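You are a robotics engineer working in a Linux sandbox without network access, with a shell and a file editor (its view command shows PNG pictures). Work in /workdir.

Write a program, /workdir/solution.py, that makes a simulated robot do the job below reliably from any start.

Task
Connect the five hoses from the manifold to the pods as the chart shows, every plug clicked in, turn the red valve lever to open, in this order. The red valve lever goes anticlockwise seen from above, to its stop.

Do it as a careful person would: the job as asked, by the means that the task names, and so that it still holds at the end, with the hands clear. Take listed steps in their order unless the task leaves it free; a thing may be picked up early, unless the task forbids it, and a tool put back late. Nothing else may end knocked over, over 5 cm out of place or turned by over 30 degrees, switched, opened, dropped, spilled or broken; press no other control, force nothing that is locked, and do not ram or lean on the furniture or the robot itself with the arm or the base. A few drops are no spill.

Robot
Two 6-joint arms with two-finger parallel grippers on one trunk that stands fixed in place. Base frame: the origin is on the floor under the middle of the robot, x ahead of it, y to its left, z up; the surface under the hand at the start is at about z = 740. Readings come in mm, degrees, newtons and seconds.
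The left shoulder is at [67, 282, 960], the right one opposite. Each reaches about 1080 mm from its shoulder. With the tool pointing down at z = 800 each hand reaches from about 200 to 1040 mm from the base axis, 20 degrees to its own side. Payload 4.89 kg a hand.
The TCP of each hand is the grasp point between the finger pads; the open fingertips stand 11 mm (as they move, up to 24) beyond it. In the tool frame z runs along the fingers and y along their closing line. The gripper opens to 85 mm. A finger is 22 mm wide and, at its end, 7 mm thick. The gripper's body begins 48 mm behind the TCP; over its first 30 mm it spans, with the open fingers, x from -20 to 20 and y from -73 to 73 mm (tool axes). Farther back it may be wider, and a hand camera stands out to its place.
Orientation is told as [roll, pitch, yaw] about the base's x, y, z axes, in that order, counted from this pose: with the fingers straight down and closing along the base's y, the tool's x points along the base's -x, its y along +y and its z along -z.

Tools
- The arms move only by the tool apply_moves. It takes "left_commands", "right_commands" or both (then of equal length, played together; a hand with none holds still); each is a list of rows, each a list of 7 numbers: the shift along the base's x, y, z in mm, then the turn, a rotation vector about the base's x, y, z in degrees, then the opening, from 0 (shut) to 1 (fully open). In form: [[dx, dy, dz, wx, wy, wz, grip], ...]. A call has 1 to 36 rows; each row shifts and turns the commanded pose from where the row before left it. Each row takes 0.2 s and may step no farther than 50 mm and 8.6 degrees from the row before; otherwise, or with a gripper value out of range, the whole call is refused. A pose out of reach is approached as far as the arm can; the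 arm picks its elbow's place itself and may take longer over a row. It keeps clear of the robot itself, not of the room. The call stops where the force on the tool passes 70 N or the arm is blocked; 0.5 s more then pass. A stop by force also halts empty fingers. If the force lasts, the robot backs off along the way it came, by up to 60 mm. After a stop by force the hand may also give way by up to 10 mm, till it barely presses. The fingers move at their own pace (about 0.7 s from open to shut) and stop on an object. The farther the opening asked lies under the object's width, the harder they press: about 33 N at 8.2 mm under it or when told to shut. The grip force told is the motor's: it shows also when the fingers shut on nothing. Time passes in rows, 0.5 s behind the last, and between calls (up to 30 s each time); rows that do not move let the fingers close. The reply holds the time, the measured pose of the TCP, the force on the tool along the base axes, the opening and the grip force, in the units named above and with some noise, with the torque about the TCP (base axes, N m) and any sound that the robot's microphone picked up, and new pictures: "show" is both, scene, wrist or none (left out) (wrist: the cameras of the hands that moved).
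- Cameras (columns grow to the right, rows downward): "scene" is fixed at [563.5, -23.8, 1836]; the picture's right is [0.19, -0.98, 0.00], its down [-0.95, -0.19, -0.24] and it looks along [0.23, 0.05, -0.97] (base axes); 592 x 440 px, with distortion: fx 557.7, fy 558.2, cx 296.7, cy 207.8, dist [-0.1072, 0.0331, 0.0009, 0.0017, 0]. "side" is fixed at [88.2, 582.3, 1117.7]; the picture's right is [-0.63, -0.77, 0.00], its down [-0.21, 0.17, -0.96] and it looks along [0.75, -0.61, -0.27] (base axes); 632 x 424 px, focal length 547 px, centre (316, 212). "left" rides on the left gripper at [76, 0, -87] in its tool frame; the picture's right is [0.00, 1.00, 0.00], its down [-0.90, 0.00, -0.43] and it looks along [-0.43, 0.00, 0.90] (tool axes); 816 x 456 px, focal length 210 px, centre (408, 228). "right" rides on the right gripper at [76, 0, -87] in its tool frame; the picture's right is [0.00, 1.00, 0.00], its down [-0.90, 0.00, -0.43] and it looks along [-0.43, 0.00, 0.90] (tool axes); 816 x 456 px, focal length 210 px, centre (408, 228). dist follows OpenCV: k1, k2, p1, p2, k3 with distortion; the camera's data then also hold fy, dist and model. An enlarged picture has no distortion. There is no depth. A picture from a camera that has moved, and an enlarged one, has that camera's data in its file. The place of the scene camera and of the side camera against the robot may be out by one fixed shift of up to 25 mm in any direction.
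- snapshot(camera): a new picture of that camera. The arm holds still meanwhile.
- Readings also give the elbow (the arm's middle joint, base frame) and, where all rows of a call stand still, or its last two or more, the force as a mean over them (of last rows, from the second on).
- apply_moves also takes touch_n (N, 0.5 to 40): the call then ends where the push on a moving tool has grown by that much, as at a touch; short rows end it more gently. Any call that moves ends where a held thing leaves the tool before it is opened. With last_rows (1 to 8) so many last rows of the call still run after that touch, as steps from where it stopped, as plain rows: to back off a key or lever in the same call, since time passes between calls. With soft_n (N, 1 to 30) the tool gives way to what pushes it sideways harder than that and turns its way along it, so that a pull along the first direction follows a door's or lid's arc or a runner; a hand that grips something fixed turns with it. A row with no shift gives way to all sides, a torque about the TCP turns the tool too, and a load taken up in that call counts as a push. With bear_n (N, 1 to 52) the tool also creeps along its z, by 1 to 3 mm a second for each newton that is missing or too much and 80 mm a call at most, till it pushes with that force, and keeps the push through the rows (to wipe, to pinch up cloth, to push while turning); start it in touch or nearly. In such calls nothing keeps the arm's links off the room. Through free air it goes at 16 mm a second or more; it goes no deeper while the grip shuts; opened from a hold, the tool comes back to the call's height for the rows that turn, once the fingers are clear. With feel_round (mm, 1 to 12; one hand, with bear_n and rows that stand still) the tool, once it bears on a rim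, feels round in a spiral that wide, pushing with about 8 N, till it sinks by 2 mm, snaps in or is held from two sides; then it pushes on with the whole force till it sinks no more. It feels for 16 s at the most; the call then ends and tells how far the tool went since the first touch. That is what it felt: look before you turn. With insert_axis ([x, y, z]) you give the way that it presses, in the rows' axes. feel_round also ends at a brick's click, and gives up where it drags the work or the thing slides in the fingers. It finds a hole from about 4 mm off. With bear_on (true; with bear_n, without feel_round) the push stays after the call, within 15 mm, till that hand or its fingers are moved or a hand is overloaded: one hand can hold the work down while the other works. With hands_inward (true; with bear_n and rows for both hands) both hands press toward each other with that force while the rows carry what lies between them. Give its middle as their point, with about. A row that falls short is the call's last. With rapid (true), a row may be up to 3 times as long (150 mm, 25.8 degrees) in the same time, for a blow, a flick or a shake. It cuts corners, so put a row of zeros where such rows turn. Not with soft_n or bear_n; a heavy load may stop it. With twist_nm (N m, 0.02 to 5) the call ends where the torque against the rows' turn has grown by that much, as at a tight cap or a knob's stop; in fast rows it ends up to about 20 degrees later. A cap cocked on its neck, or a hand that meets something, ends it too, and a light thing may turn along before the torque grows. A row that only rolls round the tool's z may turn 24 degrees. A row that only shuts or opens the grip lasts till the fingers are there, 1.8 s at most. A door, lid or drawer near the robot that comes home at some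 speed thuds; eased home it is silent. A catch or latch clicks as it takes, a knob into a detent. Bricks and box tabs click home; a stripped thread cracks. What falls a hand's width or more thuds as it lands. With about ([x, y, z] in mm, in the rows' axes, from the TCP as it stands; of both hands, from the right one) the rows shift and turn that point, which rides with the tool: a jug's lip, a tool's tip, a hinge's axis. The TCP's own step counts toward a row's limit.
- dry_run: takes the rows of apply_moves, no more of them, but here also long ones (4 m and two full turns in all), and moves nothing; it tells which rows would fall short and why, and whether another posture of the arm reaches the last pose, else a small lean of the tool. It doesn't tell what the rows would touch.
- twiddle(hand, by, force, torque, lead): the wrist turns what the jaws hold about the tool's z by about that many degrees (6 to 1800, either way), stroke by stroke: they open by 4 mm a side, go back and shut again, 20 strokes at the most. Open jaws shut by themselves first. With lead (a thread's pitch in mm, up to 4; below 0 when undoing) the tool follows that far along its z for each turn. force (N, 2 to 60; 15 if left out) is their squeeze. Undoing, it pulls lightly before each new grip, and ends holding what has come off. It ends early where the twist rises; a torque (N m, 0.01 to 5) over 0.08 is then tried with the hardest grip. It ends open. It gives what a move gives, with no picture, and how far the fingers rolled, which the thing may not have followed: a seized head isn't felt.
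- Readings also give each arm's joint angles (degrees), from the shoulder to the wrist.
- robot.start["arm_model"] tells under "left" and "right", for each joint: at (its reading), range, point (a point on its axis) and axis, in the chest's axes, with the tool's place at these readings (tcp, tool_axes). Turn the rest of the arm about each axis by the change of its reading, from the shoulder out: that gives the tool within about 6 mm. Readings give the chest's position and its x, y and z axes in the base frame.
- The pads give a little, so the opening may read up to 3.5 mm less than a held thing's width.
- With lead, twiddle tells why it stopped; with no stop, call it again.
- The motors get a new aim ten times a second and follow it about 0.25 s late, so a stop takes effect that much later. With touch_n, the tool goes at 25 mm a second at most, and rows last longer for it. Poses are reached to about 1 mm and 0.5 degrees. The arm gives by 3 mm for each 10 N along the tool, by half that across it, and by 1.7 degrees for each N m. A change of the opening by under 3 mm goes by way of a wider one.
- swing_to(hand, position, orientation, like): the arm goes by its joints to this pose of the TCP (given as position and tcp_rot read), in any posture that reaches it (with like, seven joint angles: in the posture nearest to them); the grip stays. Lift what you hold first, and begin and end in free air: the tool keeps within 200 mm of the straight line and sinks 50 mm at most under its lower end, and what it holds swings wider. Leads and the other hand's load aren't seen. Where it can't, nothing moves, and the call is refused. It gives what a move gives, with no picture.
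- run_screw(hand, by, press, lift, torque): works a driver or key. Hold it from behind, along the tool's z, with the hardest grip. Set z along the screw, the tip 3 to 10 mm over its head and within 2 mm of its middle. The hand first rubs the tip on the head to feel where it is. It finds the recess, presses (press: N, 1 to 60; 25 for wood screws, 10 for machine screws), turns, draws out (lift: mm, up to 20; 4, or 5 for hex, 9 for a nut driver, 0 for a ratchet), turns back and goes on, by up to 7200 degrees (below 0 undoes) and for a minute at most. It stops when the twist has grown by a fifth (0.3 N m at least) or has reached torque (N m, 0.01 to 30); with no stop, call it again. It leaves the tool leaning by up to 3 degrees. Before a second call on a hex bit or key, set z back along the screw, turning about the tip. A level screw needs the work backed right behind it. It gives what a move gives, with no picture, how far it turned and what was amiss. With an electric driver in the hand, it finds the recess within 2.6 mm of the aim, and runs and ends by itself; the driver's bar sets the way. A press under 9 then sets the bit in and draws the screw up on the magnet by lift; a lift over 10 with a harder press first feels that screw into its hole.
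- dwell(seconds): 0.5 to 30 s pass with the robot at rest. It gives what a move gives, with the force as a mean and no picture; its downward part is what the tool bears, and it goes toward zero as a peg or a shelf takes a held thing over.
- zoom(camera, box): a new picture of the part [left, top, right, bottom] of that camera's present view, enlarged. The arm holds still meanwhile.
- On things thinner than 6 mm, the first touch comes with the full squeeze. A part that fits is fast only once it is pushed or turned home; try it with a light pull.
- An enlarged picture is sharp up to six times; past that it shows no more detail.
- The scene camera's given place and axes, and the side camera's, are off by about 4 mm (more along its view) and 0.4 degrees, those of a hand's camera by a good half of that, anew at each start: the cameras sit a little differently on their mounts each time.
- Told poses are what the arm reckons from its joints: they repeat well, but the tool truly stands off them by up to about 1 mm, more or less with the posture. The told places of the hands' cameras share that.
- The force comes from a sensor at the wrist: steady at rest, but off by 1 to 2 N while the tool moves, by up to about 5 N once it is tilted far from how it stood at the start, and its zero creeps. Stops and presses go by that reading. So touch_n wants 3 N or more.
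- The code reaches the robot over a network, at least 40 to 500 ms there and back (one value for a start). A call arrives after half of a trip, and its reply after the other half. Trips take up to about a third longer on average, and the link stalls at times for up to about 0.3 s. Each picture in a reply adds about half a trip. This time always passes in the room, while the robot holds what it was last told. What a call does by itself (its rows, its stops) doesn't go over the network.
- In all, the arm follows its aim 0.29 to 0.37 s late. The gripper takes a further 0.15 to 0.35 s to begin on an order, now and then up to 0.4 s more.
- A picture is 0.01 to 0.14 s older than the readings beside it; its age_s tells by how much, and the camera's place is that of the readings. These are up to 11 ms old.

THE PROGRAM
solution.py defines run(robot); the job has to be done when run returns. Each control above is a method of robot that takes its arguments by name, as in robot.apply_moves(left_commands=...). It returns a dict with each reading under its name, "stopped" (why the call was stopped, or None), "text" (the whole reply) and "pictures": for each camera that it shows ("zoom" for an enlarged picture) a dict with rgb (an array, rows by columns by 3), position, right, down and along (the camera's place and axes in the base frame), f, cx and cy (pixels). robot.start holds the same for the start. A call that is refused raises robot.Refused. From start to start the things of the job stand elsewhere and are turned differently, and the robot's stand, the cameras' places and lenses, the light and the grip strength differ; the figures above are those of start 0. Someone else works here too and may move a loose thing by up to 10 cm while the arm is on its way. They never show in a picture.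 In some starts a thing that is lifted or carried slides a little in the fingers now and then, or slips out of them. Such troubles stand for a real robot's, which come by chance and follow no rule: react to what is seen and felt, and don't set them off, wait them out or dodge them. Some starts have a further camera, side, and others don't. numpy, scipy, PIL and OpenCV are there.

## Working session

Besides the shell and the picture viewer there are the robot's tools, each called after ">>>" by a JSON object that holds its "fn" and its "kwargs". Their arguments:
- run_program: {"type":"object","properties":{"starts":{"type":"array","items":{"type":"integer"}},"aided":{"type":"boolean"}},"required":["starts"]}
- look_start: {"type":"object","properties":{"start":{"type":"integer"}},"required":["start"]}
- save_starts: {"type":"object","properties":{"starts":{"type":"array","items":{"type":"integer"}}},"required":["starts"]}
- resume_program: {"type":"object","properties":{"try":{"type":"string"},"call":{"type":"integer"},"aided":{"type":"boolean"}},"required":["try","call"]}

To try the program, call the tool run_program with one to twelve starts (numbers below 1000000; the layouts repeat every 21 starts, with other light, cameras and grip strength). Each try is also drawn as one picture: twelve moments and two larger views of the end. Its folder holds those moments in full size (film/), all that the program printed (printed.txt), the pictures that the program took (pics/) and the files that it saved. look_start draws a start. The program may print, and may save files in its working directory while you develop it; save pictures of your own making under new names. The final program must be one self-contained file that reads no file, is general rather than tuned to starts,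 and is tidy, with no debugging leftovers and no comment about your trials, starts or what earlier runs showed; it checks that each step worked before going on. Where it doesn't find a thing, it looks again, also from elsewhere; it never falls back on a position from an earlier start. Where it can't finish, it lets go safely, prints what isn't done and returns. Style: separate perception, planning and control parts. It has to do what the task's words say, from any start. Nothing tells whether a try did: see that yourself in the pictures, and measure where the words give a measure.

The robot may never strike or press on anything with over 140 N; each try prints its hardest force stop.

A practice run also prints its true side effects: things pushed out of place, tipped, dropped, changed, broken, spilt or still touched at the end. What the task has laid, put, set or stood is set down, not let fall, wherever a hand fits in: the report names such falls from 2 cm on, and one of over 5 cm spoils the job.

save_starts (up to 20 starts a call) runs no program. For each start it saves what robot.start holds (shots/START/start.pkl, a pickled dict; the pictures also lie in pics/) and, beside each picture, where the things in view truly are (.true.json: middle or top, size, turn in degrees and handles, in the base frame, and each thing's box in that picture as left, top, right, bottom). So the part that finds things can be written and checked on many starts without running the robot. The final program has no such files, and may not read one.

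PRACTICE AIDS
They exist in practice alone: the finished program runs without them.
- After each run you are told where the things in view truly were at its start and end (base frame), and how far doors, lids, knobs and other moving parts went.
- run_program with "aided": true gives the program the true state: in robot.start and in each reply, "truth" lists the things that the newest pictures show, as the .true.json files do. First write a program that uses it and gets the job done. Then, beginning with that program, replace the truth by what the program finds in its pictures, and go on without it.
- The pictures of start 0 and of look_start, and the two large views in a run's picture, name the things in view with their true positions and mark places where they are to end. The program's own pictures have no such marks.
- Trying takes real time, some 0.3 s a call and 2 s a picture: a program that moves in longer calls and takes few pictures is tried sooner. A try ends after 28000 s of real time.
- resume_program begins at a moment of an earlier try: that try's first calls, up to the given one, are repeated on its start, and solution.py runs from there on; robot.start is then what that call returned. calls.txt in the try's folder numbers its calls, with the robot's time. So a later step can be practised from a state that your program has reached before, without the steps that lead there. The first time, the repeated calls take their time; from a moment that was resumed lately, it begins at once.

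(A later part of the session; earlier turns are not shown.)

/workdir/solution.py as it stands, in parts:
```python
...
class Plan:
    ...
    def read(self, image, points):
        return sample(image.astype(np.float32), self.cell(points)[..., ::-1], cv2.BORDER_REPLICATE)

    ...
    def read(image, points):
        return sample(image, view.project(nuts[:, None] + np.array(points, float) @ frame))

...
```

```bash
cd /workdir && sed -n 1060,1520p solution.py
```

```text
        """Whether a plug neither lies on the table nor stands in a socket."""
        return plug.p[2] > TABLE_Z + 30 and length(self.sockets["left"] - plug(PIN_LENGTH * Z)).min() > 12

    def valve_boxes(self):
        pivot = self.manifold.inverse()(self.lever.p)[1]
        return [Box(self.manifold, (-15, pivot - 66, 0), (15, pivot + 66, LEVER_HEIGHT + 3), ("yellow", "white")),
                Box(self.lever, (0, -10, -8), (76, 10, 2), ("red",))]

    def boxes(self):
        pods, inlets = (self.manifold.inverse()(places) for places in (self.pods, self.sockets["left"][5:]))
        both = flat(np.vstack([pods, inlets]))
        spans = [(both.min(0) - (45, 45, 0), both.max(0) + (45, 45, 11)),
                 ((-19, -130, 0), (19, 130, COLLAR_HEIGHT), ("blue", "white")),
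                 ((-12, -146, 0), (12, 146, 6), ("white",))]
        spans += [(flat(pod) - (24, 24, 0), pod + (24, 24, 0), ("white",)) for pod in pods]
        spans += [(flat(inlet) - (20, 12, 0), inlet + (13, 12, 0), ("white",)) for inlet in inlets]
        return [Box(self.manifold, *span) for span in spans] + self.valve_boxes()


def lay_out(ports, inlets, pods, grip):
    """The site from the places of the sockets and the pods, and the line of the lever's grip."""
    manifold = facing_robot([*ports.mean(0)[:2], TABLE_Z], ports[0] - ports[-1])
    middle, along = grip
    pivot = middle + along * ((manifold.p - middle) @ manifold.R[:, 0]) / (along @ manifold.R[:, 0])
    sockets = {hand: np.vstack([ports, inlets]) for hand in HANDS}
    return Site(manifold, sockets, pods, Pose(pivot, turn(Z, azimuth_of(middle - pivot))))


def chart_box(foot, width):
    sheet, half = foot @ Pose(R=turn(Y, CHART_LEAN)), width / 2 + 4
    return Box(sheet, (-4, -half, 0), (30, half, CHART_HEIGHT + 5), COLOURS)


def tube(*points, radius=HOSE_RADIUS):
    """Spheres along straight pieces."""
    line = np.vstack([segment(a, b, int(length(b - a) / 8) + 1)[0] for a, b in zip(points, points[1:])])
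    return np.c_[line, np.full(len(line), radius)]


def arch(a, b):
    """Spheres along a hose that is plugged into two sockets."""
    boot = (SLEEVE_TOP + 6 - PIN_LENGTH) * Z
    height = np.sqrt(max(2 * (HOSE_LENGTH / np.pi) ** 2 - length(b - a) ** 2 / 4, 0))
    angles = np.linspace(0, np.pi, 15)[:, None]
    return tube(a, *((a + b) / 2 + boot + (a - b) / 2 * np.cos(angles) + height * Z * np.sin(angles)), b)


def working_order(links):
    """From the middle port outwards, so that a hand at the manifold can always lean to a free side."""
    return sorted(links, key=lambda link: abs(link.port - 2))


def viewpoint(camera, target, azimuth, lean, distance):
    """The tool pose that shows the target clear of the fingers."""
    R = leaning(azimuth, lean)
    return Pose(target - R @ (camera.p + distance * Z), R)


def parking(hand):
    return Pose([520, SIDE[hand] * 430, TABLE_Z + 360], TOOL_DOWN)


def grasping(plug, azimuth):
    """The tool pose that has the plug's sleeve between its fingertips."""
    R = aligning(Z, plug.R[:, 2]) @ leaning(azimuth, GRIP_LEAN)
    return Pose(plug(SLEEVE_MIDDLE * Z) - R @ GRIP_POINT, R)


def ideal_hold():
    """A well held plug in the tool frame."""
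    return grasping(Pose(), 180).inverse()


def holding(hold, tip, azimuth):
    """The tool pose that stands a held plug upright with its tip at that place."""
    R = leaning(azimuth, GRIP_LEAN)
    R = aligning(R @ hold.R[:, 2], Z) @ R
    return Pose(tip - R @ hold.p, R)


def hold_is_sound(hold):
    """Whether a plug sits in the fingers so that it can be pushed home."""
    sleeve = hold(np.arange(NUT_TOP, SLEEVE_TOP)[:, None] * Z)
    on_pads = (np.abs(sleeve[:, 0]) < PAD_HALF_WIDTH) & (sleeve[:, 2] < FINGERTIP)
    return on_pads.sum() >= 10 and abs(angle_between(hold.R[:, 2], -Z) - GRIP_LEAN + 2) < 12


def marked(plug, outward):
    """The plug with its x axis towards the outside of the hose's curve."""
    y = unit(np.cross(plug.R[:, 2], outward))
    return Pose(plug.p, np.stack([np.cross(y, plug.R[:, 2]), y, plug.R[:, 2]], 1))


def backed_off(pose, distance):
    return pose @ Pose([0, 0, -distance])


@dataclass
class End:
    """One hand's share of a link."""
    socket: np.ndarray
    azimuth: float          # where its wrist leans to
    outward: float          # the azimuth from the other socket to this one

    def approach(self, hold):
        """The tool's stops on the way down to the socket, from over the hoses that are in already."""
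        lean = heading(self.azimuth)
        offsets = 190 * Z + 50 * lean - 60 * X, 70 * Z + 35 * lean, HOVER * Z
        return [holding(hold, self.socket + offset, self.azimuth) for offset in offsets]

    def detour(self, hold, aside):
        """The tool's stops back up from the socket and down again, from above or from that far aside."""
        lean = heading(self.azimuth)
        offsets = 40 * Z + 35 * lean, 100 * Z + 35 * lean, 100 * Z + aside * heading(self.azimuth + 90), HOVER * Z
        return [holding(hold, self.socket + offset, self.azimuth) for offset in offsets]

    def departure(self, pose):
        """The tool's two stops on the way back from the socket."""
        near = pose.shifted(45 * heading(self.azimuth) + 50 * Z)
        return near, backed_off(near, 130)

    def twist(self, hold):
        """By how much the hose will be wrung when a plug that is held so stands in the socket."""
        return wrap(azimuth_of((holding(hold, self.socket, self.azimuth) @ hold).R[:, 0]) - self.outward)


def share_out(site, room, link, giver):
    """Which hand plugs in which end of a hose, and how it leans to do so."""
    choices = []
    for hand, aside, front in itertools.product(HANDS, (90, 105, 120, 135), (180, 165, 150)):
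        other = OTHER[hand]
        port, inlet = site.sockets[hand][link.port], site.sockets[other][link.inlet]
        ends = {hand: End(port, SIDE[hand] * aside, azimuth_of(port - inlet)),
                other: End(inlet, SIDE[other] * front, azimuth_of(inlet - port))}
        cost = (aside - 90) / 60 + (180 - front) / 20 + 0.6 * (hand == giver)
        for stop in zip(*(ends[h].approach(ideal_hold()) for h in HANDS)):
            poses = dict(zip(HANDS, stop))
            cost += sum(room.arms[h].strain(poses[h]) + ramp(room.hose_clearance(h, poses[h], 20), 5, -35) * 4
                        for h in HANDS)
            cost += 50 * ramp(room.clearance(poses, dict.fromkeys(HANDS, 20)), 10, -5)
        choices.append((cost, ends))
    cost, ends = min(choices, key=lambda choice: choice[0])
    if cost > 50:
        raise NoWay("the hands cannot reach both sockets")
    return ends


def tube_grips(hose, room, hand, shunned):
    """Yields ways to pick up a lying hose, those near its bend first: (pose, opening)."""
    arm, choices = room.arms[hand], []
    for (opening, spare), toll in zip(hose.spare.items(), (0, 0.8, 2.5)):
        cost = length(hose.points - hose.bend) / 20 + toll + 1.5 * ramp(spare, 5, 2) + 8 * ramp(spare, 2, 0.5)
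        cost = cost + sum(4 * (length(flat(hose.points - place)) < 15) for place in shunned)
        choices += [(cost[i], i, opening) for i in range(len(cost))]
    for leeway, (_, i, opening) in itertools.product((5, -20), sorted(choices)):
        ways = []
        for flip in (0, 180):
            pose = Pose(hose.points[i] + (FINGERTIP - HOSE_RADIUS) * Z, leaning(azimuth_of(hose.tangents[i]) + flip, 0))
            path = [pose.shifted(height * Z) for height in (4, 40, 90)]
            if all(room.clearance({hand: stop}, {hand: opening}) > 2.5
                   and room.hose_clearance(hand, stop, opening) > leeway for stop in path):
                ways.append((arm.strain(path[-1]) + abs(arm.attitude(pose)[3]) / 180, flip, pose))
        if ways:
            yield min(ways)[2], opening


def raising(site, room, now, hand, hose):
    """Stops that stand a pinched hose up on its plugs, so that what lies on it slides off, and then lift it."""
    pick, legs, openings = now[hand], hose.legs(), dict.fromkeys(HANDS, PLUG_OPENING)
    under_valve = any(box.distance(hose.points + 40 * Z).min() < 10 for box in site.valve_boxes())
    drag = 60 * legs * under_valve + 8 * Z
    start, tips = pick.shifted(drag), hose.ends + SLEEVE_MIDDLE * legs + drag
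    for angle in (72, 54, 36, 0):
        tilts = [turn(np.cross(Z, legs), part * angle) for part in (1 / 3, 2 / 3, 1)]
        stops = [start] * under_valve + [Pose(tips + R @ (start.p - tips), R @ start.R) for R in tilts if angle]
        last = (stops or [start])[-1]
        for back in (0, 60, 120):
            way = stops + [Pose([last.p[0] - back, last.p[1], max(tips[2] + 290, last.p[2] + 60)], last.R)]
            if way_is_free(room, [now] + [{**now, hand: stop} for stop in way], openings, [hand], (0, -10)):
                return way
    return [pick.shifted(90 * Z), pick.shifted(290 * Z - 60 * X)]


def wrists_apart(poses):
    """The angle between the ways that the wrists lean, on the robot's side; below 0 where they are crossed."""
    return sum(SIDE[hand] * -azimuth_of(poses[hand].R[:, 2]) for hand in HANDS)


def plug_grasps(room, poses, hand, plugs, end, aside=0, leads=(), first=True):
    """Ways for a hand to take a hanging plug, the easiest and least twisting first.

    Each is (cost, plug, azimuth of the wrist). With aside, the hand comes from that much farther round.
    The leads, where known, are the course of the hose at each plug.
    Once the first plug is held upright, its hose must not fall over backwards nor onto the hand.
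    """
    choices, openings = [], {hand: PLUG_OPENING, OTHER[hand]: 2 * SLEEVE_RADIUS}
    known = room.arches + [np.c_[plug(lead), np.linspace(1, 4, len(lead)) * HOSE_RADIUS]
                           for plug, lead in zip(plugs, leads)]
    for plug, azimuth in itertools.product(plugs, SIDE[hand] * np.arange(30, 231, 10.0)):
        grasp, twist = grasping(plug, azimuth), wrap(azimuth - azimuth_of(plug.R[:, 0]) - end.azimuth + end.outward)
        cost = ((abs(twist) - aside) / 45) ** 2 + 6 * ramp(angle_between(grasp.R[:, 2], -Z), 24, 8)
        cost += 8 * ramp(plug.R[2, 0], 0.35, 0.6) * (len(plugs) > 1)
        if first:
            cost += 6 * ramp(abs(wrap(azimuth - azimuth_of(plug.R @ (-0.4, 0, -1)))), 70, 30)
        else:
            cost += 8 * ramp(wrists_apart({**poses, hand: grasp}), 40, 10)
        hoses = known + [tube(other.p, other(90 * Z), radius=SLEEVE_RADIUS) for other in plugs if other is not plug]
        for pose in (grasp, backed_off(grasp, STANDOFF)):
            clearance = room.clearance({**poses, hand: pose}, openings, [hand])
            if clearance < 3:
                break
            shape = room.arms[hand].spheres(pose, PLUG_OPENING)
            cost += room.arms[hand].strain(pose) + 2 * ramp(clearance, 25, 3)
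            cost += sum(6 * ramp(gap(shape, hose), 10, -10) for hose in hoses)
        else:
            choices.append((cost, plug, azimuth))
    return sorted(choices, key=lambda choice: choice[0])


def swivels(room, pose, taker, plugs, *wishes):
    """Motions about the vertical, the best first, that turn a hanging hose so that a plug is easy to take."""
    holder, pivot, choices = OTHER[taker], np.mean([plug.p for plug in plugs], 0), []
    for yaw in (0, -30, 30, -60, 60, -90, 90):
        motion = Pose(pivot, turn(Z, yaw)) @ Pose(-pivot)
        poses = {holder: motion @ pose}
        if yaw and room.clearance(poses, {holder: PLUG_OPENING}) < 20:
            continue
        effort = 0.7 + abs(yaw) / 100 + room.arms[holder].strain(poses[holder]) if yaw else 0
        for cost, *_ in plug_grasps(room, poses, taker, [motion @ plug for plug in plugs], *wishes)[:1]:
            choices.append((cost + effort, motion))
    return [motion for _, motion in sorted(choices, key=lambda choice: choice[0])]


def offerings(site, room, giver, pick, hose, end):
    """Poses, the best first, in which to hold up a picked hose for the other hand."""
    legs, choices = unit(hose.ends - hose.bend), []
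    across = np.cross(Z, legs)
    for x, out, azimuth in itertools.product((730, 670), (300, 230), (85, 145)):
        yaw = turn(Z, SIDE[giver] * azimuth - azimuth_of(legs))
        pose = Pose(site.beside(giver, x, out, TABLE_Z + 380), yaw @ turn(across, 78) @ pick.R)
        middle = pose(FINGERTIP * Z) + yaw @ turn(across, 90) @ flat(hose.ends - pick.p) - SLEEVE_MIDDLE * Z
        plugs = [marked(Pose(middle + 50 * way), way) for way in (yaw @ across, -yaw @ across)]
        grasps = plug_grasps(room, {giver: pose}, OTHER[giver], plugs, end)
        cost = room.arms[giver].strain(pose) + (730 - x) / 200 + (300 - out) / 200 + (grasps[0][0] if grasps else 99)
        choices.append((cost, pose))
    return [pose for _, pose in sorted(choices, key=lambda choice: choice[0])]


def rightings(pose, slant):
    """Yields poses with the fingertips in place that bring a direction of the tool frame nearer to upright."""
    tipping = turn_vector(aligning(pose.R @ slant, Z))
    for share, yaw in itertools.product((1, 0.5), (0, -30, 30, -60, 60)):
        R = turn(Z, yaw) @ turn(tipping, share * length(tipping)) @ pose.R
        yield Pose(pose(FINGERTIP * Z) - R @ (FINGERTIP * Z), R)


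def dangling(held):
    """Where the free plug may be expected when the other is held upright."""
    outward = -unit(flat(held.R[:, 0]))
    return marked(Pose(held.p + 75 * outward - 105 * Z, aligning(Z, Z + 0.22 * outward)), outward)


def presentings(site, room, side, holder, hold, ends):
    """Poses, the best first, in which one hand holds its plug and the other waits to take the second."""
    taker, choices = OTHER[holder], []
    ahead = 35 * heading(ends[holder].outward)
    for out, x, height, yaw in itertools.product((300, 230, 160, 90), (760, 700), (250, 310), range(-90, 91, 30)):
        pose = holding(hold, site.beside(side, x, out, TABLE_Z + height) + ahead, ends[holder].azimuth + yaw)
        plug = dangling(pose @ hold)
        grasp = grasping(plug, azimuth_of(plug.R[:, 0]) + ends[taker].azimuth - ends[taker].outward)
        cost = (300 - out) / 100 + (760 - x) / 150 + height / 200 + abs(yaw) / 100
        for poses in ({holder: pose, taker: backed_off(grasp, distance)} for distance in (0, 130)):
            cost += 10 * ramp(room.clearance(poses, dict.fromkeys(HANDS, PLUG_OPENING)), 25, -20)
            cost += sum(min(room.arms[h].strain(poses[h]), 20)
                        + 3 * ramp(room.hose_clearance(h, poses[h], PLUG_OPENING), 40, 0) for h in HANDS)
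        choices += [(cost, poses), (cost + 3, {holder: pose, taker: parking(taker)})]
    return [poses for _, poses in sorted(choices, key=lambda choice: choice[0])]


def carrying_route(room, now, arrival, openings):
    """Stops for both hands: first up and apart, then together to the arrival."""
    away = flat(np.mean([now[hand].p - arrival[hand].p for hand in HANDS], 0))
    for margin, share, part, lift in itertools.product((12, -5), (1, 0.5, 0), (0.5, 0.25, 1), (0, 60)):
        first = {h: room.arms[h].between(now[h], arrival[h].shifted(share * away), [part])[0] for h in HANDS}
        first = {hand: pose.shifted((arrival[hand].p[2] + lift - pose.p[2]) * Z) for hand, pose in first.items()}
        margins = (min(margin, *(room.clearance(poses, openings) - 2 for poses in (now, arrival))),
                   min(30, *(room.hose_clearance(hand, now[hand], openings[hand]) - 3 for hand in HANDS)))
        if way_is_free(room, [now, first, arrival], openings, HANDS, margins):
            return [first, arrival]
    raise NoWay("no free way to the sockets")


def layings(site, room, hand, pose, side):
    """Yields ways (lists of stops) to let a hanging hose down on the table, drawing it towards the robot."""
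    for where, out, R in itertools.product((side, OTHER[side]), (330, 420, 270), (pose.R, leaning(180, GRIP_LEAN))):
        way = [Pose(site.beside(where, x, out, TABLE_Z + height), R)
               for x, height in ((860, 340), (840, 200), (740, FINGERTIP + LAYING_HEIGHT))]
        if all(room.clearance({hand: stop}, {hand: PLUG_OPENING}) > 5 for stop in way):
            yield way


def lever_pose(lever, angle, azimuth):
    """The tool pose with the shut fingertips level with the lever's grip, that far round from it."""
    R = leaning(azimuth, 12)
    return Pose(lever(LEVER_REACH * heading(angle) - 13 * Z) - R @ (FINGERTIP * Z), R)


# ======================================================================================
# Control: moves, grips and pictures
# ======================================================================================


class Rig:
    """The robot's controls, with its latest readings."""

    def __init__(self, robot):
        start = robot.start
        self.robot, self.reading = robot, start
        self.room = Room({h: Arm(h, start["arm_model"][h], np.array(start["chest position"])) for h in HANDS})
        self.grip = dict.fromkeys(HANDS, FULL_OPENING)
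        self.lens = {hand: View(start["pictures"][hand]) for hand in HANDS}
        self.mount = {hand: self.pose(hand).inverse() @ self.lens[hand].told for hand in HANDS}
        self.correction = {hand: Pose() for hand in HANDS}

    def pose(self, hand):
        R = Rotation.from_euler("xyz", self.reading[hand + "_tcp_rot"], degrees=True).as_matrix()
        return Pose(self.reading[hand + "_position"], R @ TOOL_DOWN)

    def poses(self):
        return {hand: self.pose(hand) for hand in HANDS}

    def width(self, hand):
        return float(self.reading[hand + "_width"])

    def openings(self):
        return {hand: max(self.width(hand), self.grip[hand]) for hand in HANDS}

    def camera(self, hand):
        """The camera's pose in the tool frame."""
        return self.mount[hand] @ self.correction[hand]

    def command(self, control, **arguments):
        """Calls a control that moves the robot; returns why the call was stopped, or None."""
        try:
            self.reading = control(**arguments)
        except self.robot.Refused as refusal:
            raise NoWay(f"a move was refused ({refusal})") from None
        return self.reading["stopped"]

    def play(self, steps, **options):
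        """Plays rows of six figures for each hand."""
        rows = {hand + "_commands": [[*map(float, step), self.grip[hand] / FULL_OPENING] for step in own]
                for hand, own in steps.items()}
        return self.command(self.robot.apply_moves, **rows, **options)

    def open_to(self, hand, opening):
        self.grip[hand] = opening
        self.play({hand: np.zeros((2, 6))})

    def shift(self, hand, shift, rows, **options):
        """A straight move at an even pace."""
        return self.play({hand: [np.append(shift / rows, np.zeros(3))] * rows}, **options)

    def glide(self, goals, **options):
        """A straight move that starts and ends gently, so that what hangs does not swing."""
        starts, arms = self.poses(), self.room.arms
        far, turned = np.max([arms[hand].extent(starts[hand], goal) for hand, goal in goals.items()], 0)
        needed = int(max(far / 45, turned / 8) * np.pi / 2) + 1
        if needed > 35:
            halfway = {hand: arms[hand].between(starts[hand], goal, [0.5])[0] for hand, goal in goals.items()}
            return self.glide(halfway, **options) or self.glide(goals, **options)
        count = min(35, int(max(needed, np.sqrt(max(far, 3 * turned)) / 2)) + 1)
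        shares = (1 - np.cos(np.linspace(0, np.pi, count + 1))) / 2
        steps = {}
        for hand, goal in goals.items():
            way = arms[hand].between(starts[hand], goal, [*shares, 1])
            steps[hand] = [np.append(b.p - a.p, turn_vector(b.R @ a.R.T)) for a, b in zip(way, way[1:])]
        return self.play(steps, **options)

    def move(self, goals, **options):
        """A glide that has to arrive. Where room is tight, it goes slowly and ends at a touch."""
        now = self.poses()
        if not way_is_free(self.room, [now, now, {**now, **goals}], self.openings(), list(goals), (8, -np.inf)):
            options.setdefault("touch_n", 15)
        stopped = self.glide(goals, **options)
        if stopped or any(length(self.pose(hand).p - pose.p) > 8 for hand, pose in goals.items()):
            raise Trouble(f"a move fell short ({stopped or 'out of reach'})")

    def travel(self, goals):
        """Goes to the goals by a free route."""
        if any(max(self.room.arms[hand].extent(self.pose(hand), goal)) > 1 for hand, goal in goals.items()):
            for stop in plan_route(self.room, self.poses(), goals, self.openings()):
                self.move(stop)

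    def travel_to_any(self, choices):
        """Goes to the first of the goals that can be reached, and tells which it was."""
        for index, goals in enumerate(itertools.islice(choices, 24)):
            try:
                self.travel(goals)
                return index
            except NoWay:
                continue
        raise NoWay("none of the poses can be reached")

    def swing_free(self, hand, place):
        """Where no route is found: rises over the work and lets the arm find its own way, fingers down."""
        pose = self.pose(hand)
        self.glide({hand: pose.shifted(max(place[2] - pose.p[2], 0) * Z)})
        self.command(self.robot.swing_to, hand=hand, position=list(map(float, place)), orientation=[0, 0, 0],
                     like=list(map(float, self.robot.start[hand + "_joint angles"])))

    def look(self, hand, point, zoom):
        """An enlarged picture from the hand's camera, as nearly centred on the point as it can be."""
        lens = self.lens[hand]
        local = (self.pose(hand) @ self.camera(hand)).inverse()(point)
        size = np.round(lens.size / zoom)
        corner = np.round(np.clip(lens.centre + lens.f * local[:2] / max(local[2], 1) - size / 2, 0, lens.size - size))
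        reply = self.robot.zoom(camera=hand, box=[int(v) for v in (*corner, *(corner + size))])
        return View(reply["pictures"]["zoom"], self.correction[hand])


# ======================================================================================
# Control: looking round
# ======================================================================================


def visit(rig, hand, target, azimuth, lean, distance):
    """Takes the hand's camera to a viewpoint; tells whether that could be done."""
    pose, openings = viewpoint(rig.camera(hand), target, azimuth, lean, distance), rig.openings()
    if min(rig.room.clearance({**rig.poses(), hand: pose}, openings, [hand]),
           rig.room.hose_clearance(hand, pose, openings[hand])) < 8:
        return False
    try:
        rig.travel({hand: pose})
    except NoWay:
        return False
    return True


def tour(rig, hand, target, ways, zoom):
    """Yields a picture of the target from each viewpoint (azimuth, lean, distance) that can be reached."""
    for way in ways:
        if visit(rig, hand, target, *way):
            yield rig.look(hand, target, zoom)


def park(rig, hand):
    """Takes a hand out of the other's way."""
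    if length(rig.pose(hand).p - parking(hand).p) > 20:
        try:
            rig.travel({hand: parking(hand)})
        except Trouble:
            rig.swing_free(hand, parking(hand).p)


def survey(rig):
    """Finds the manifold, the pods and the lever."""
    for hand, x, y in (("left", 770, 0), ("right", 770, -130), ("left", 770, 130), ("right", 840, 0)):
        park(rig, OTHER[hand])
        for view in tour(rig, hand, np.array([x, y, TABLE_Z]), [(180, 20, 436)], 1.8):
            manifold = find_manifold(view)
```

```bash
cd /workdir && sed -n 1520,1830p solution.py
```

```text
            manifold = find_manifold(view)
            sockets = manifold and find_sockets(view, manifold)
            grip = manifold and find_lever(view, manifold)
            if sockets and grip:
                return lay_out(*sockets, grip)
    raise Trouble("the manifold, the pods or the lever cannot be found")


def study_chart(rig, site):
    """Finds and reads the chart; returns its box, its lines and its labels."""
    for hand, y, lean, distance in (("left", 0, 48, 380), ("left", 120, 52, 460), ("right", -120, 52, 460),
                                    ("right", 0, 60, 420)):
        park(rig, OTHER[hand])
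        for view in tour(rig, hand, site.manifold([80, y, 90]), [(180, lean, distance)], 1.7):
            sheet = find_chart(view, site.manifold)
            content = sheet and read_chart(view, *sheet)
            if content:
                return chart_box(*sheet), *content
    raise Trouble("the chart cannot be read")


def close_ups(rig, hand, places):
    """Enlarged pictures of the places that the hand's camera sees well from where it is, by their index."""
    eye, views = rig.pose(hand) @ rig.camera(hand), {}
    for index, place in enumerate(places):
        right, down, depth = eye.inverse()(place)
        if angle_between(eye.p - place, Z) < 66 and abs(right) < 1.1 * depth and -depth < down < 0.05 * depth:
            taken = [view for view in views.values()
                     if view.scale(place) > 3 and view.shows(place, 22 * view.scale(place))]
            views[index] = taken[0] if taken else rig.look(hand, place, min(depth / 55, 6))
    return views


def calibrate(rig, site, hand):
    """Measures the sockets, and how the hand's camera sits on its mount, from several sides."""
    side, stations = SIDE[hand], []
    ways = [(-68, 0, 180, 48, 270), (-50, 0, 180, 8, 380), (-55, -70, -125, 25, 210), (-18, 100, 80, 30, 210),
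            (-45, 10, 150, 4, 280), (-55, 0, 180, 25, 300), (-20, 40, 100, 20, 300)]
    park(rig, OTHER[hand])
    for x, out, azimuth, lean, distance in ways:
        if visit(rig, hand, site.sockets[hand].mean(0) + (x, side * out, 0), side * azimuth, lean, distance):
            stations.append(close_ups(rig, hand, site.sockets[hand]))
        if len(stations) < 4:
            continue
        pictures = [(view, index) for station in stations for index, view in station.items()]
        for reach in (9, 5):
            sighted = [(view, index, sight_collar(view, site.sockets[hand][index], reach)) for view, index in pictures]
            sighted = [(view, index, view.project(place)) for view, index, place in sighted if place is not None]
            rig.correction[hand], site.sockets[hand], spread = adjust_bundle(sighted, site.sockets[hand], 0.05)
            for view, _ in pictures:
                view.pose = view.told @ rig.correction[hand]
        counts = np.bincount([index for _, index, _ in sighted], minlength=len(site.sockets[hand]))
        if counts.min() >= 2 and spread < 0.3:
            return
    raise Trouble(f"the {hand} hand cannot make out all the sockets")


def study_labels(rig, site):
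    """Reads the labels of the ports and of the pods."""
    for hand, lean, distance in (("right", 48, 270), ("left", 48, 270), ("right", 40, 340), ("left", 40, 340)):
        park(rig, OTHER[hand])
        ports = site.sockets[hand][:5]
        for view in tour(rig, hand, site.sockets[hand].mean(0) - 68 * X, [(180, lean, distance)], 1.8):
            return (read_numerals(rig.look(hand, ports[2], 3.6), site.manifold, ports),
                    read_letters(view, site.manifold, site.pods))
    raise Trouble("the labels cannot be seen")


def get_to_know(rig):
    """Returns the site and the links that the chart asks for."""
    site = survey(rig)
    rig.room.solids = site.boxes()
    chart, lines, *labels = study_chart(rig, site)
    rig.room.solids.append(chart)
    rough = site.sockets["left"]
    calibrate(rig, site, "left")
    site.sockets["right"] = site.sockets["left"]
    calibrate(rig, site, "right")
    site.shift(flat(np.mean(site.sockets["left"] - rough, 0)))
    rig.room.solids = site.boxes() + [chart]
    ports, pods = map(match_labels, labels, study_labels(rig, site))
    return site, [Link(colour, int(ports[i]), 5 + int(pods[j])) for colour, (i, j) in lines.items()]


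# ======================================================================================
# Control: connecting a hose
# ======================================================================================


class HoseJob:
    """One hand picks the hose up, each takes a plug as it hangs, and both plug in together."""

    def __init__(self, rig, site, link):
        self.rig, self.site, self.link, self.colour = rig, site, link, link.colour
        self.side = None    # the side of the table where the hose was picked up
        self.giver = None   # the hand that has the hose by its tube
        self.shunned = []   # places where the tube could not be taken
        self.ends = {}
        self.holds = {}     # for each hand that holds a plug, its pose in the tool frame
        self.doubtful = []  # hands whose plug has shifted in the fingers
        self.seated = []    # hands whose plug has clicked in
        self.misses = 0     # tries in a row that did not get a plug
        self.twist_limit = 45

    def survey_hose(self, place):
        """Looks at a place from above and from both sides; returns the hose if it lies there."""
        rig, hand = self.rig, self.site.nearer_hand(place)
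        if length(flat(rig.pose(OTHER[hand]).p - place)) < 450:
            park(rig, OTHER[hand])
        tables, lean = [], max(0, length(flat(place)) - 880) / 6
        distance = 400 if abs(place[1] - self.site.manifold.p[1]) < 200 else 340
        for aside, more in ((0, 0), (90, 20), (-90, 20), (0, 35)):
            if len(tables) < 3 and visit(rig, hand, place + aside * Y, 180, lean + more, distance):
                tables.append(TableMap(rig.look(hand, place, 1.8), place, rig.room.solids, (250, 250)))
        return find_hose(tables, self.colour) if len(tables) > 1 else None

    def locate(self):
        """Finds the hose where it lies."""
        rig, site = self.rig, self.site
        for x, out in ((760, 340), (900, 400), (780, 60), (660, 300), (1020, 420)):
            for hand in sorted(HANDS, key=lambda hand: hand != self.side):
                place = site.beside(hand, x, out)
                if abs(rig.pose(OTHER[hand]).p[1] - place[1]) < 450:
                    park(rig, OTHER[hand])
                for view in tour(rig, hand, place, [(180, max(0, x - 780) / 6, 410)], 1.8):
                    table = TableMap(view, place, rig.room.solids)
                    mask = table.hose(self.colour)
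                    hose = mask is not None and self.survey_hose(table.plan.oblong(mask)[0])
                    if hose:
                        return hose
        raise Trouble("the hose cannot be found")

    def pinch(self):
        """Takes the lying hose by its tube, near the bend. Returns the hose as it lay."""
        rig, hose = self.rig, self.locate()
        hand = self.side = self.site.nearer_hand(hose.bend)
        grip = next(tube_grips(hose, rig.room, hand, self.shunned), None)
        if grip is None:
            raise Trouble("no hand fits in where the hose lies")
        pose, opening = grip
        place, rig.grip[hand] = pose(FINGERTIP * Z), opening
        rig.travel({hand: pose.shifted(45 * Z)})
        self.shunned.append(place)
        if not still_lies(rig.look(hand, place, 2), self.colour, hose, place):
            raise Trouble("the hose is no longer where it was seen")
        rig.move({hand: pose.shifted(18 * Z)})
        rig.shift(hand, -23 * Z, 7, touch_n=4)
        if rig.pose(hand).p[2] < pose.p[2] + 3:
            rig.shift(hand, 1.5 * Z, 1)
            rig.open_to(hand, 0)
            if 4 < rig.width(hand) < 8:
                self.giver, self.shunned = hand, []
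                return hose
            rig.open_to(hand, opening)
        rig.glide({hand: pose.shifted(60 * Z)})
        raise Trouble("the fingers did not get the tube")

    def plugs_in_view(self, hand, place, known):
        """The hose's plugs that the hand's camera shows hanging near a place, besides the known ones."""
        rig, plugs = self.rig, list(known)
        view = rig.look(hand, place, 2)
        for guess in find_plugs(view, self.colour, place):
            sight = guess(25 * Z) - view.pose.p
            if len(plugs) < 2 and all(angle_between(sight, plug(25 * Z) - view.pose.p) > 4 for plug in plugs):
                plug = measure_plug(rig.look(hand, guess(25 * Z), min(length(sight) / 50, 6)), self.colour, guess)
                if (plug and length(plug.p - place) < 200 and self.site.is_aloft(plug)
                        and all(length(plug(25 * Z) - other(25 * Z)) > 25 for other in plugs)):
                    plugs.append(plug)
        return plugs[len(known):]

    def spot_plugs(self, hand, near, facing):
        """Finds the free plugs of the hose that the other hand holds, looking from several sides and heights."""
        rig, free, looks = self.rig, [], 0
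        rig.grip[hand] = PLUG_OPENING
        rig.room.hanging = [tube(near - 20 * Z, near + 170 * Z, radius=50)]
        held = [rig.pose(holder) @ hold for holder, hold in self.holds.items()]
        sides = (0, 0), (-25, -80), (25, 50), (-50, 0), (50, -80), (-85, 50), (85, 0)
        for (lean, distance), (aside, rise) in itertools.product(((64, 260), (52, 320)), sides):
            place = near + (0 if free else rise) * Z
            if looks < 6 and visit(rig, hand, place, facing + SIDE[hand] * aside, lean, distance):
                free, looks = free + self.plugs_in_view(hand, place, held + free), looks + 1
                if len(held + free) == 2 or (free and looks > 1):
                    middles = [plug(25 * Z) for plug in held + free] + [rig.pose(OTHER[hand])(GRIP_POINT)]
                    return [marked(plug, flat(plug(25 * Z) - np.mean(middles[:2], 0))) for plug in free]
        raise Trouble("no hanging plug can be seen")

    def check_hold(self, hand, view=None):
        """Measures anew how a plug sits in the fingers, and tells whether it sits well."""
        rig, guess, hold = self.rig, self.holds[hand], None
        if fits_sleeve(rig.width(hand)):
            view = view or rig.look(hand, rig.pose(hand)(guess(27 * Z)), 4.6)
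            hold = measure_held_plug(view, rig.pose(hand), guess)
        if hold:
            self.holds[hand] = marked(hold, guess.R[:, 0])
        if hold and hold_is_sound(hold):
            return True
        self.doubtful.append(hand)
        return False

    def swivel(self, taker, plugs, wishes):
        """Turns the hanging hose where that makes a plug easier to take. Returns the plugs as they then hang."""
        rig, holder = self.rig, OTHER[taker]
        pose, rig.room.hanging = rig.pose(holder), []
        motions = swivels(rig.room, pose, taker, plugs, *wishes)
        motion = motions[rig.travel_to_any({holder: motion @ pose} for motion in motions)]
        plugs = [motion @ plug for plug in plugs]
        rig.room.hanging = [tube(plug.p, plug(70 * Z), plug(70 * Z) + 60 * Z) for plug in plugs]
        return plugs

    def close_in(self, hand, plugs, wishes):
        """Brings the open fingers round one of the plugs. Returns its pose in the tool frame."""
        rig = self.rig
        grasps = [grasp[1:] for grasp in plug_grasps(rig.room, rig.poses(), hand, plugs, *wishes)]
        plug, azimuth = grasps[rig.travel_to_any({hand: backed_off(grasping(*grasp), STANDOFF)} for grasp in grasps)]
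        sightings = []
        for _ in range(6):
            seen = measure_plug(rig.look(hand, plug(25 * Z), 4.6), self.colour, plug)
            if seen is None:
                raise Trouble("a plug was lost from view")
            sightings.append(seen)
            moved, plug = length(seen(25 * Z) - plug(25 * Z)), marked(middle_of_swing(sightings), plug.R[:, 0])
            standoff, grasp = (backed_off(grasping(plug, azimuth), distance) for distance in (STANDOFF, 0))
            stops = [{**rig.poses(), hand: pose} for pose in (rig.pose(hand), standoff, grasp)]
            if length(seen(25 * Z) - sightings[0](25 * Z)) > 30:
                raise Trouble("a plug backs away from the hand")
            if not way_is_free(rig.room, stops, rig.openings(), [hand], (-4, -np.inf)):
                raise Trouble("a plug hangs out of reach")
            if moved < 3:
                break
            if length(standoff.p - rig.pose(hand).p) > 8:
                rig.move({hand: standoff})
        rig.move({hand: grasp})
        return rig.pose(hand).inverse() @ plug

    def trace_leads(self, hand, plugs):
        """Looks from several sides how the hose runs on from each plug."""
        facing = azimuth_of(-self.rig.pose(hand).R[:, 2])
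        ways = [(facing + aside, 58, 300) for aside in (0, 45, -45, 85, -85)]
        views = list(itertools.islice(tour(self.rig, hand, np.mean([plug(90 * Z) for plug in plugs], 0), ways, 2), 3))
        return [trace_lead(views, self.colour, plug) for plug in plugs if len(views) > 1]

    def take_plug(self, hand, plugs):
        """Takes one of the plugs by its sleeve; after a miss, from another side and clear of any bulge of the hose."""
        rig, leads = self.rig, self.trace_leads(hand, plugs) if self.misses else []
        wishes = self.ends[hand], (0, 25, 60)[self.misses % 3], leads, not self.holds
        self.misses += 1
        self.holds[hand] = self.close_in(hand, self.swivel(hand, plugs, wishes), wishes)
        rig.open_to(hand, 0)
        if not self.check_hold(hand):
            self.let_go(hand)
            raise Trouble("a plug did not sit well in the fingers")
        if self.misses > 1:
            self.twist_limit = max(self.twist_limit, abs(self.ends[hand].twist(self.holds[hand])) + 20)
        self.misses, rig.room.hanging = 0, []

    def let_go(self, hand, opening=PLUG_OPENING):
        self.holds.pop(hand, None)
        self.doubtful = [other for other in self.doubtful if other != hand]
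        self.giver = None if hand == self.giver else self.giver
        self.rig.open_to(hand, opening)
        self.rig.glide({hand: backed_off(self.rig.pose(hand), 70)})

    def raise_up(self, stops):
        """Raises the pinched hose; puts it back if something holds it down."""
        rig, giver, passed = self.rig, self.giver, [self.rig.pose(self.giver).shifted(4 * Z)]
        for stop in stops:
            if rig.glide({giver: stop}, touch_n=15):
                for pose in passed[::-1]:
                    rig.glide({giver: pose}, touch_n=10)
                self.shunned.append(passed[0].p)
                self.let_go(giver, TUBE_OPENINGS[0])
                raise Trouble("the hose did not come up")
            passed.append(stop)

    def lift(self):
        """Picks the hose up and holds it so that its plugs hang down in front of the other hand."""
        rig, hose = self.rig, self.pinch()
        giver, pick, self.misses = self.giver, rig.pose(self.giver), 0
        self.ends = share_out(self.site, rig.room, self.link, giver)
        self.raise_up(raising(self.site, rig.room, rig.poses(), giver, hose))
        offers = offerings(self.site, rig.room, giver, pick, hose, self.ends[OTHER[giver]])
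        rig.travel_to_any({giver: pose} for pose in offers)

    def take_first_plug(self):
        """Takes a plug of the hose that hangs by its tube; tips the hose upright where no hand gets at one."""
        rig, giver, taker = self.rig, self.giver, OTHER[self.giver]
        near = rig.pose(giver)(FINGERTIP * Z) - (HOSE_LENGTH / 2 + 20) * Z
        plugs = self.spot_plugs(taker, near, SIDE[taker] * 110)
        slant = max((plug.R[:, 2] for plug in plugs), key=lambda axis: axis[2]) @ rig.pose(giver).R
        try:
            self.take_plug(taker, plugs)
        except NoWay:
            park(rig, taker)
            rig.room.hanging = []
            rig.travel_to_any({giver: pose} for pose in rightings(rig.pose(giver), slant))
            raise
        self.let_go(giver)

    def take_second_plug(self):
        """Holds the first plug upright and takes the other; offers it anew if it hangs to another side than thought."""
        rig, holder = self.rig, *self.holds
        taker = OTHER[holder]
        for _ in range(2):
            self.check_hold(holder)
            hold, end = self.holds[holder], self.ends[taker]
            rig.travel_to_any(presentings(self.site, rig.room, self.side, holder, hold, self.ends))
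            guess = dangling(rig.pose(holder) @ hold)
            plug, = self.spot_plugs(taker, guess(18 * Z), azimuth_of(guess.R[:, 0]) + end.azimuth - end.outward)
            self.holds[holder] = marked(hold, -plug.R[:, 0] @ rig.pose(holder).R)
            if angle_between(flat(plug.R[:, 0]), flat(guess.R[:, 0])) < 40:
                break
```

```bash
cd /workdir && sed -n 1830,2110p solution.py
```

```text
                break
        self.take_plug(taker, [plug])

    def stand_upright(self, hand, tip):
        """Stands a held plug upright with its tip at that place."""
        rig, pose = self.rig, holding(self.holds[hand], tip, self.ends[hand].azimuth)
        if rig.width(hand) < 11 or rig.room.arms[hand].extent(rig.pose(hand), pose)[1] > 20:
            self.doubtful.append(hand)
            raise Trouble("a plug has shifted in the fingers")
        rig.move({hand: pose}, touch_n=35)

    def aim(self, hand):
        """Lines a plug up just over its socket, with both measured in one picture."""
        socket = self.ends[hand].socket
        view = self.rig.look(hand, socket + 23 * Z, 3.5)
        if not self.check_hold(hand, view) and not self.seated:
            raise Trouble("a plug has shifted in the fingers")
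        collar = sight_collar(view, socket, 5)
        self.stand_upright(hand, (socket if collar is None else (socket + collar) / 2) + 4 * Z)

    def straighten(self, hand):
        """Rights a plug that has turned in the fingers while its pin was in the socket's mouth."""
        self.check_hold(hand)
        plug = self.rig.pose(hand) @ self.holds[hand]
        if angle_between(plug.R[:, 2], Z) > 7:
            self.stand_upright(hand, plug.p)

    def depth(self, hand):
        """How far the pin is in its socket."""
        return self.ends[hand].socket[2] - (self.rig.pose(hand) @ self.holds[hand]).p[2]

    def draw_out(self, hand):
        """Lifts the pin clear of its socket; tells whether it came."""
        if self.depth(hand) > -HOVER / 2:
            self.rig.shift(hand, (self.depth(hand) + HOVER) * Z, 6, touch_n=15)
        return self.depth(hand) < 0

    def enter(self, hand, careful=False):
        """Puts the pin into the socket as far as the seal, feeling for the way in if it stops on the rim."""
        rig = self.rig
        for _ in range(3):
            if not self.draw_out(hand):
                return
            self.aim(hand)
            rig.shift(hand, -11.5 * Z, 5, touch_n=5)
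            if careful or self.depth(hand) < SEAL_DEPTH:
                rig.play({hand: np.zeros((3, 6))}, bear_n=10, feel_round=4, insert_axis=[0, 0, -1])
                self.straighten(hand)
                rig.shift(hand, -5 * Z, 3, touch_n=5)
            if self.depth(hand) >= SEAL_DEPTH:
                return
        self.doubtful.append(hand)
        raise Trouble("a pin does not find its socket")

    def clicks_in(self, hand, force):
        """Pushes the plug in; tells whether it went home and withstands a light pull."""
        rig = self.rig
        rig.shift(hand, -(16 + force) * Z, 16, touch_n=force)
        clicked, depth = "heard" in rig.reading, self.depth(hand)
        if not clicked and depth < PIN_LENGTH - 2.5:
            return False
        resisted = rig.shift(hand, 12 * Z, 8, touch_n=7)
        return resisted and self.depth(hand) > depth - 1.5

    def set_anew(self, hand, aside):
        """Takes a plug out and brings it down by another way: it may be askew or have another hose under its nut."""
        rig = self.rig
        on_rim, stops = self.depth(hand) < SEAL_DEPTH + 3, self.ends[hand].detour(self.holds[hand], aside)
        if self.draw_out(hand):
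            if all(rig.room.clearance({**rig.poses(), hand: stop}, rig.openings(), [hand]) > 0 for stop in stops[:-1]):
                for stop in stops:
                    rig.move({hand: stop})
            self.enter(hand, careful=on_rim)

    def push_home(self, hand):
        """Pushes the plug in till it clicks."""
        for force, aside in ((21, None), (27, None), (27, 0), (32, 25), (36, -25), (40, None)):
            if aside is not None:
                self.set_anew(hand, aside)
            if self.clicks_in(hand, force):
                self.seated.append(hand)
                return
            self.straighten(hand)
        self.doubtful.append(hand)
        raise Trouble("a plug does not click in")

    def work_free(self, hand, near, far):
        """Takes away a hand on which the hose may have caught: slackens the hose and dips the finger under it."""
        rig, dip = self.rig, np.sign(heading(self.ends[hand].outward) @ near.R[:, 1])
        for force, opening, roll in ((10, 40, 35), (10, 60, 50), (10, 60, -35), (12, 0, 0), (14, 80, 70), (16, 80, -70),
                                     (25, 40, 35)):
            rig.glide({hand: near}, touch_n=15)
            rig.open_to(hand, opening)
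            rolled = [{**rig.poses(), hand: pose @ Pose(R=turn(Z, dip * roll))} for pose in (near, far)]
            if way_is_free(rig.room, [rig.poses()] + rolled, rig.openings(), [hand], (5, -np.inf)):
                rig.glide({hand: rolled[0][hand]}, touch_n=15)
            if not rig.glide({hand: Pose(far.p, rig.pose(hand).R)}, touch_n=force):
                return

    def withdraw(self):
        """Lets go of both plugs and leaves the way the hands came, feeling for a hose that catches on them."""
        rig = self.rig
        rig.grip.update(dict.fromkeys(HANDS, 24.0))
        rig.play({hand: np.zeros((2, 6)) for hand in HANDS})
        self.holds = {}
        rig.room.arches.append(arch(*(end.socket for end in self.ends.values())))
        ways = [self.ends[hand].departure(rig.pose(hand)) for hand in HANDS]
        if any(rig.glide(dict(zip(HANDS, stop)), touch_n=10) for stop in zip(*ways)):
            print(f"{self.colour} hose: it has caught on a hand")
            for hand, way in zip(HANDS, ways):
                self.work_free(hand, *way)

    def retreat(self, stops):
        """Takes both hands back up, so high that a loose plug hangs clear of the other hoses."""
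        rig = self.rig
        for stop in stops[::-1]:
            if any(rig.pose(hand).p[2] < stop[hand].p[2] - 5 and length(rig.pose(hand).p - stop[hand].p) < 150
                   for hand in HANDS):
                rig.glide(stop)
        for rise in (130, 70):
            goals = {hand: rig.pose(hand).shifted(rise * Z) for hand in HANDS}
            if rig.room.clearance(goals, rig.openings()) > 0:
                rig.glide(goals)
                return

    def plug_in(self):
        """Carries both plugs to their sockets and pushes them home."""
        rig = self.rig
        stops = [dict(zip(HANDS, stop)) for stop in zip(*(self.ends[h].approach(self.holds[h]) for h in HANDS))]
        try:
            for stop in carrying_route(rig.room, rig.poses(), stops[0], rig.openings()) + stops[1:]:
                rig.move(stop)
            for step, hand in itertools.product((self.enter, self.push_home), HANDS):
                step(hand)
        except Trouble as trouble:
            if self.seated:
                self.withdraw()
            elif isinstance(trouble, NoWay):
                self.doubtful.append(list(self.holds)[-1])
            else:
                self.retreat(stops)
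            raise
        self.withdraw()

    def free_empty_hands(self):
        for hand in HANDS:
            if self.rig.width(hand) < (11 if hand in self.holds else 3) and self.rig.grip[hand] == 0:
                self.let_go(hand)
        if not self.holds and not self.giver:
            self.rig.room.hanging = []

    def advance(self):
        """Does the step that follows from what the hands hold."""
        self.free_empty_hands()
        twists = {hand: abs(self.ends[hand].twist(hold)) for hand, hold in self.holds.items()}
        if len(self.holds) == 2 and self.doubtful:
            self.let_go(self.doubtful[0])
        elif len(self.holds) == 2 and max(twists.values()) > self.twist_limit:
            self.twist_limit += 15
            self.let_go(max(twists, key=twists.get))
        elif len(self.holds) == 2:
            self.plug_in()
        elif self.holds:
            self.take_second_plug()
        elif self.giver:
            self.take_first_plug()
        else:
            self.lift()

    def put_down(self):
        """Lays the hose on a free part of the table, plugs first, and takes the hands away."""
        rig = self.rig
        self.free_empty_hands()
        hand, *others = [hand for hand in HANDS if hand == self.giver or hand in self.holds] or [None]
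        if hand is None:
            return
        for other in others:
            self.let_go(other)
        rig.room.hanging = []
        park(rig, OTHER[hand])
        ways = list(layings(self.site, rig.room, hand, rig.pose(hand), self.side))
        for stop in ways[rig.travel_to_any({hand: way[0]} for way in ways)][1:]:
            rig.move({hand: stop})
        rig.shift(hand, -LAYING_HEIGHT * Z, 12, touch_n=3)
        self.let_go(hand, FULL_OPENING)

    def connect(self):
        """Works till both plugs are in, starting afresh where a step keeps failing. Tells whether they are."""
        failed = []
        while len(failed) < 70 and sum(failed) < 24:
            try:
                if failed[-3:] == [True] * 3:
                    failed.append(False)
                    self.put_down()
                self.advance()
                failed.append(False)
            except Trouble as trouble:
                failed.append(True)
                print(f"{self.colour} hose: {trouble}")
            if self.seated:
                return len(self.seated) == 2
        self.put_down()
        return False


# ======================================================================================
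# Control: the valve, and the whole job
# ======================================================================================


def confirm_links(rig, site, links):
    """Those of the links whose plugs are both seen in their sockets, from one side or another."""
    unseen = {(link.colour, index) for link in links for index in (link.port, link.inlet)}
    for hand in HANDS[::-1]:
        park(rig, OTHER[hand])
        sockets = site.sockets[hand]
        ways = [(SIDE[hand] * azimuth, lean, 380) for azimuth, lean in ((170, 47), (150, 42), (115, 42), (185, 55))]
        for view in tour(rig, hand, sockets.mean(0) - 20 * X, ways, 2.2):
            unseen = {(colour, index) for colour, index in unseen if not plug_stands(view, colour, sockets[index])}
            if not unseen:
                return links
    return [link for link in links if link.colour not in dict(unseen)]


def lever_angle(rig, site, hand):
    """How far the lever stands anticlockwise from where it was found."""
    ways = [(SIDE[hand] * azimuth, lean, 320) for azimuth, lean in ((150, 15), (110, 20), (180, 30))]
    for view in tour(rig, hand, site.lever.p, ways, 2):
        grip = find_lever(view, site.manifold)
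        if grip:
            return azimuth_of(site.lever.inverse()(grip[0]))
    raise Trouble("the lever cannot be seen")


def push_lever(rig, site, hand, angle, force):
    """Pushes the lever on from that angle with the shut fingertips; tells whether it met a stop."""
    way = [lever_pose(site.lever, step, SIDE[hand] * 110) for step in np.arange(angle - 27, VALVE_TRAVEL + 15, 4.0)]
    rig.grip[hand] = 0.0
    rig.travel({hand: way[0].shifted(45 * Z)})
    stopped = False
    if not rig.shift(hand, -45 * Z, 9, touch_n=8):
        shifts = np.diff([pose.p for pose in way], axis=0)
        stopped = any(rig.play({hand: np.c_[part, np.zeros_like(part)]}, touch_n=force)
                      for part in np.array_split(shifts, len(shifts) // 3))
    rig.glide({hand: rig.pose(hand).shifted(10 * site.lever.R[:, 0] + 100 * Z)})
    return stopped


def open_valve(rig, site):
    """Turns the lever to its stop, and looks whether it stays there."""
    hand, angle = site.nearer_hand(site.lever.p), 0
    park(rig, OTHER[hand])
    for force in (15, 22, 30):
        stopped = push_lever(rig, site, hand, angle, force)
        angle = lever_angle(rig, site, hand)
        if stopped and angle > VALVE_TRAVEL - 8:
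            return
    raise Trouble("the lever does not go to its stop")


def work(rig, undone):
    """Does the job, striking each finished part from the list."""
    site, links = get_to_know(rig)
    connected = [link for link in working_order(links) if HoseJob(rig, site, link).connect()]
    for link in confirm_links(rig, site, connected):
        undone.remove(f"{link.colour} hose")
    if len(undone) > 1:
        raise Trouble("the valve stays shut while a hose is missing")
    open_valve(rig, site)
    undone.remove("valve")


def run(robot):
    rig, undone = Rig(robot), [f"{colour} hose" for colour in COLOURS] + ["valve"]
    for step, argument in ((work, undone), (park, "right"), (park, "left")):
        try:
            step(rig, argument)
        except Trouble as trouble:
            print(f"Stopped: {trouble}.")
    print(f"Not done: {', '.join(undone)}." if undone else "All five hoses are connected and the valve is open.")
```

```bash
cd /workdir && grep -nE "debug|stash|open\(|pickle|truth" solution.py; awk 'length>120' solution.py | wc -l; python3 -m pyflakes solution.py 2>&1 | head; python3 - <<'EOF'
import re
s=open('solution.py').read()
names=set(re.findall(r'^\s*(?:def|class) (\w+)',s,re.M))|set(re.findall(r'\b([A-Z][A-Z_]{2,})\b',s))
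print([n for n in names if len(re.findall(r'\b'+n+r'\b',s))<2])
EOF
cp solution.py final_041.py
```

```text
0
python3.13: No module named pyflakes
['BORDER_CONSTANT', 'MORPH_TOPHAT', '__matmul__', '__call__', 'DIST_MASK_PRECISE', 'run', 'INTER_LINEAR', 'INTER_AREA']
```

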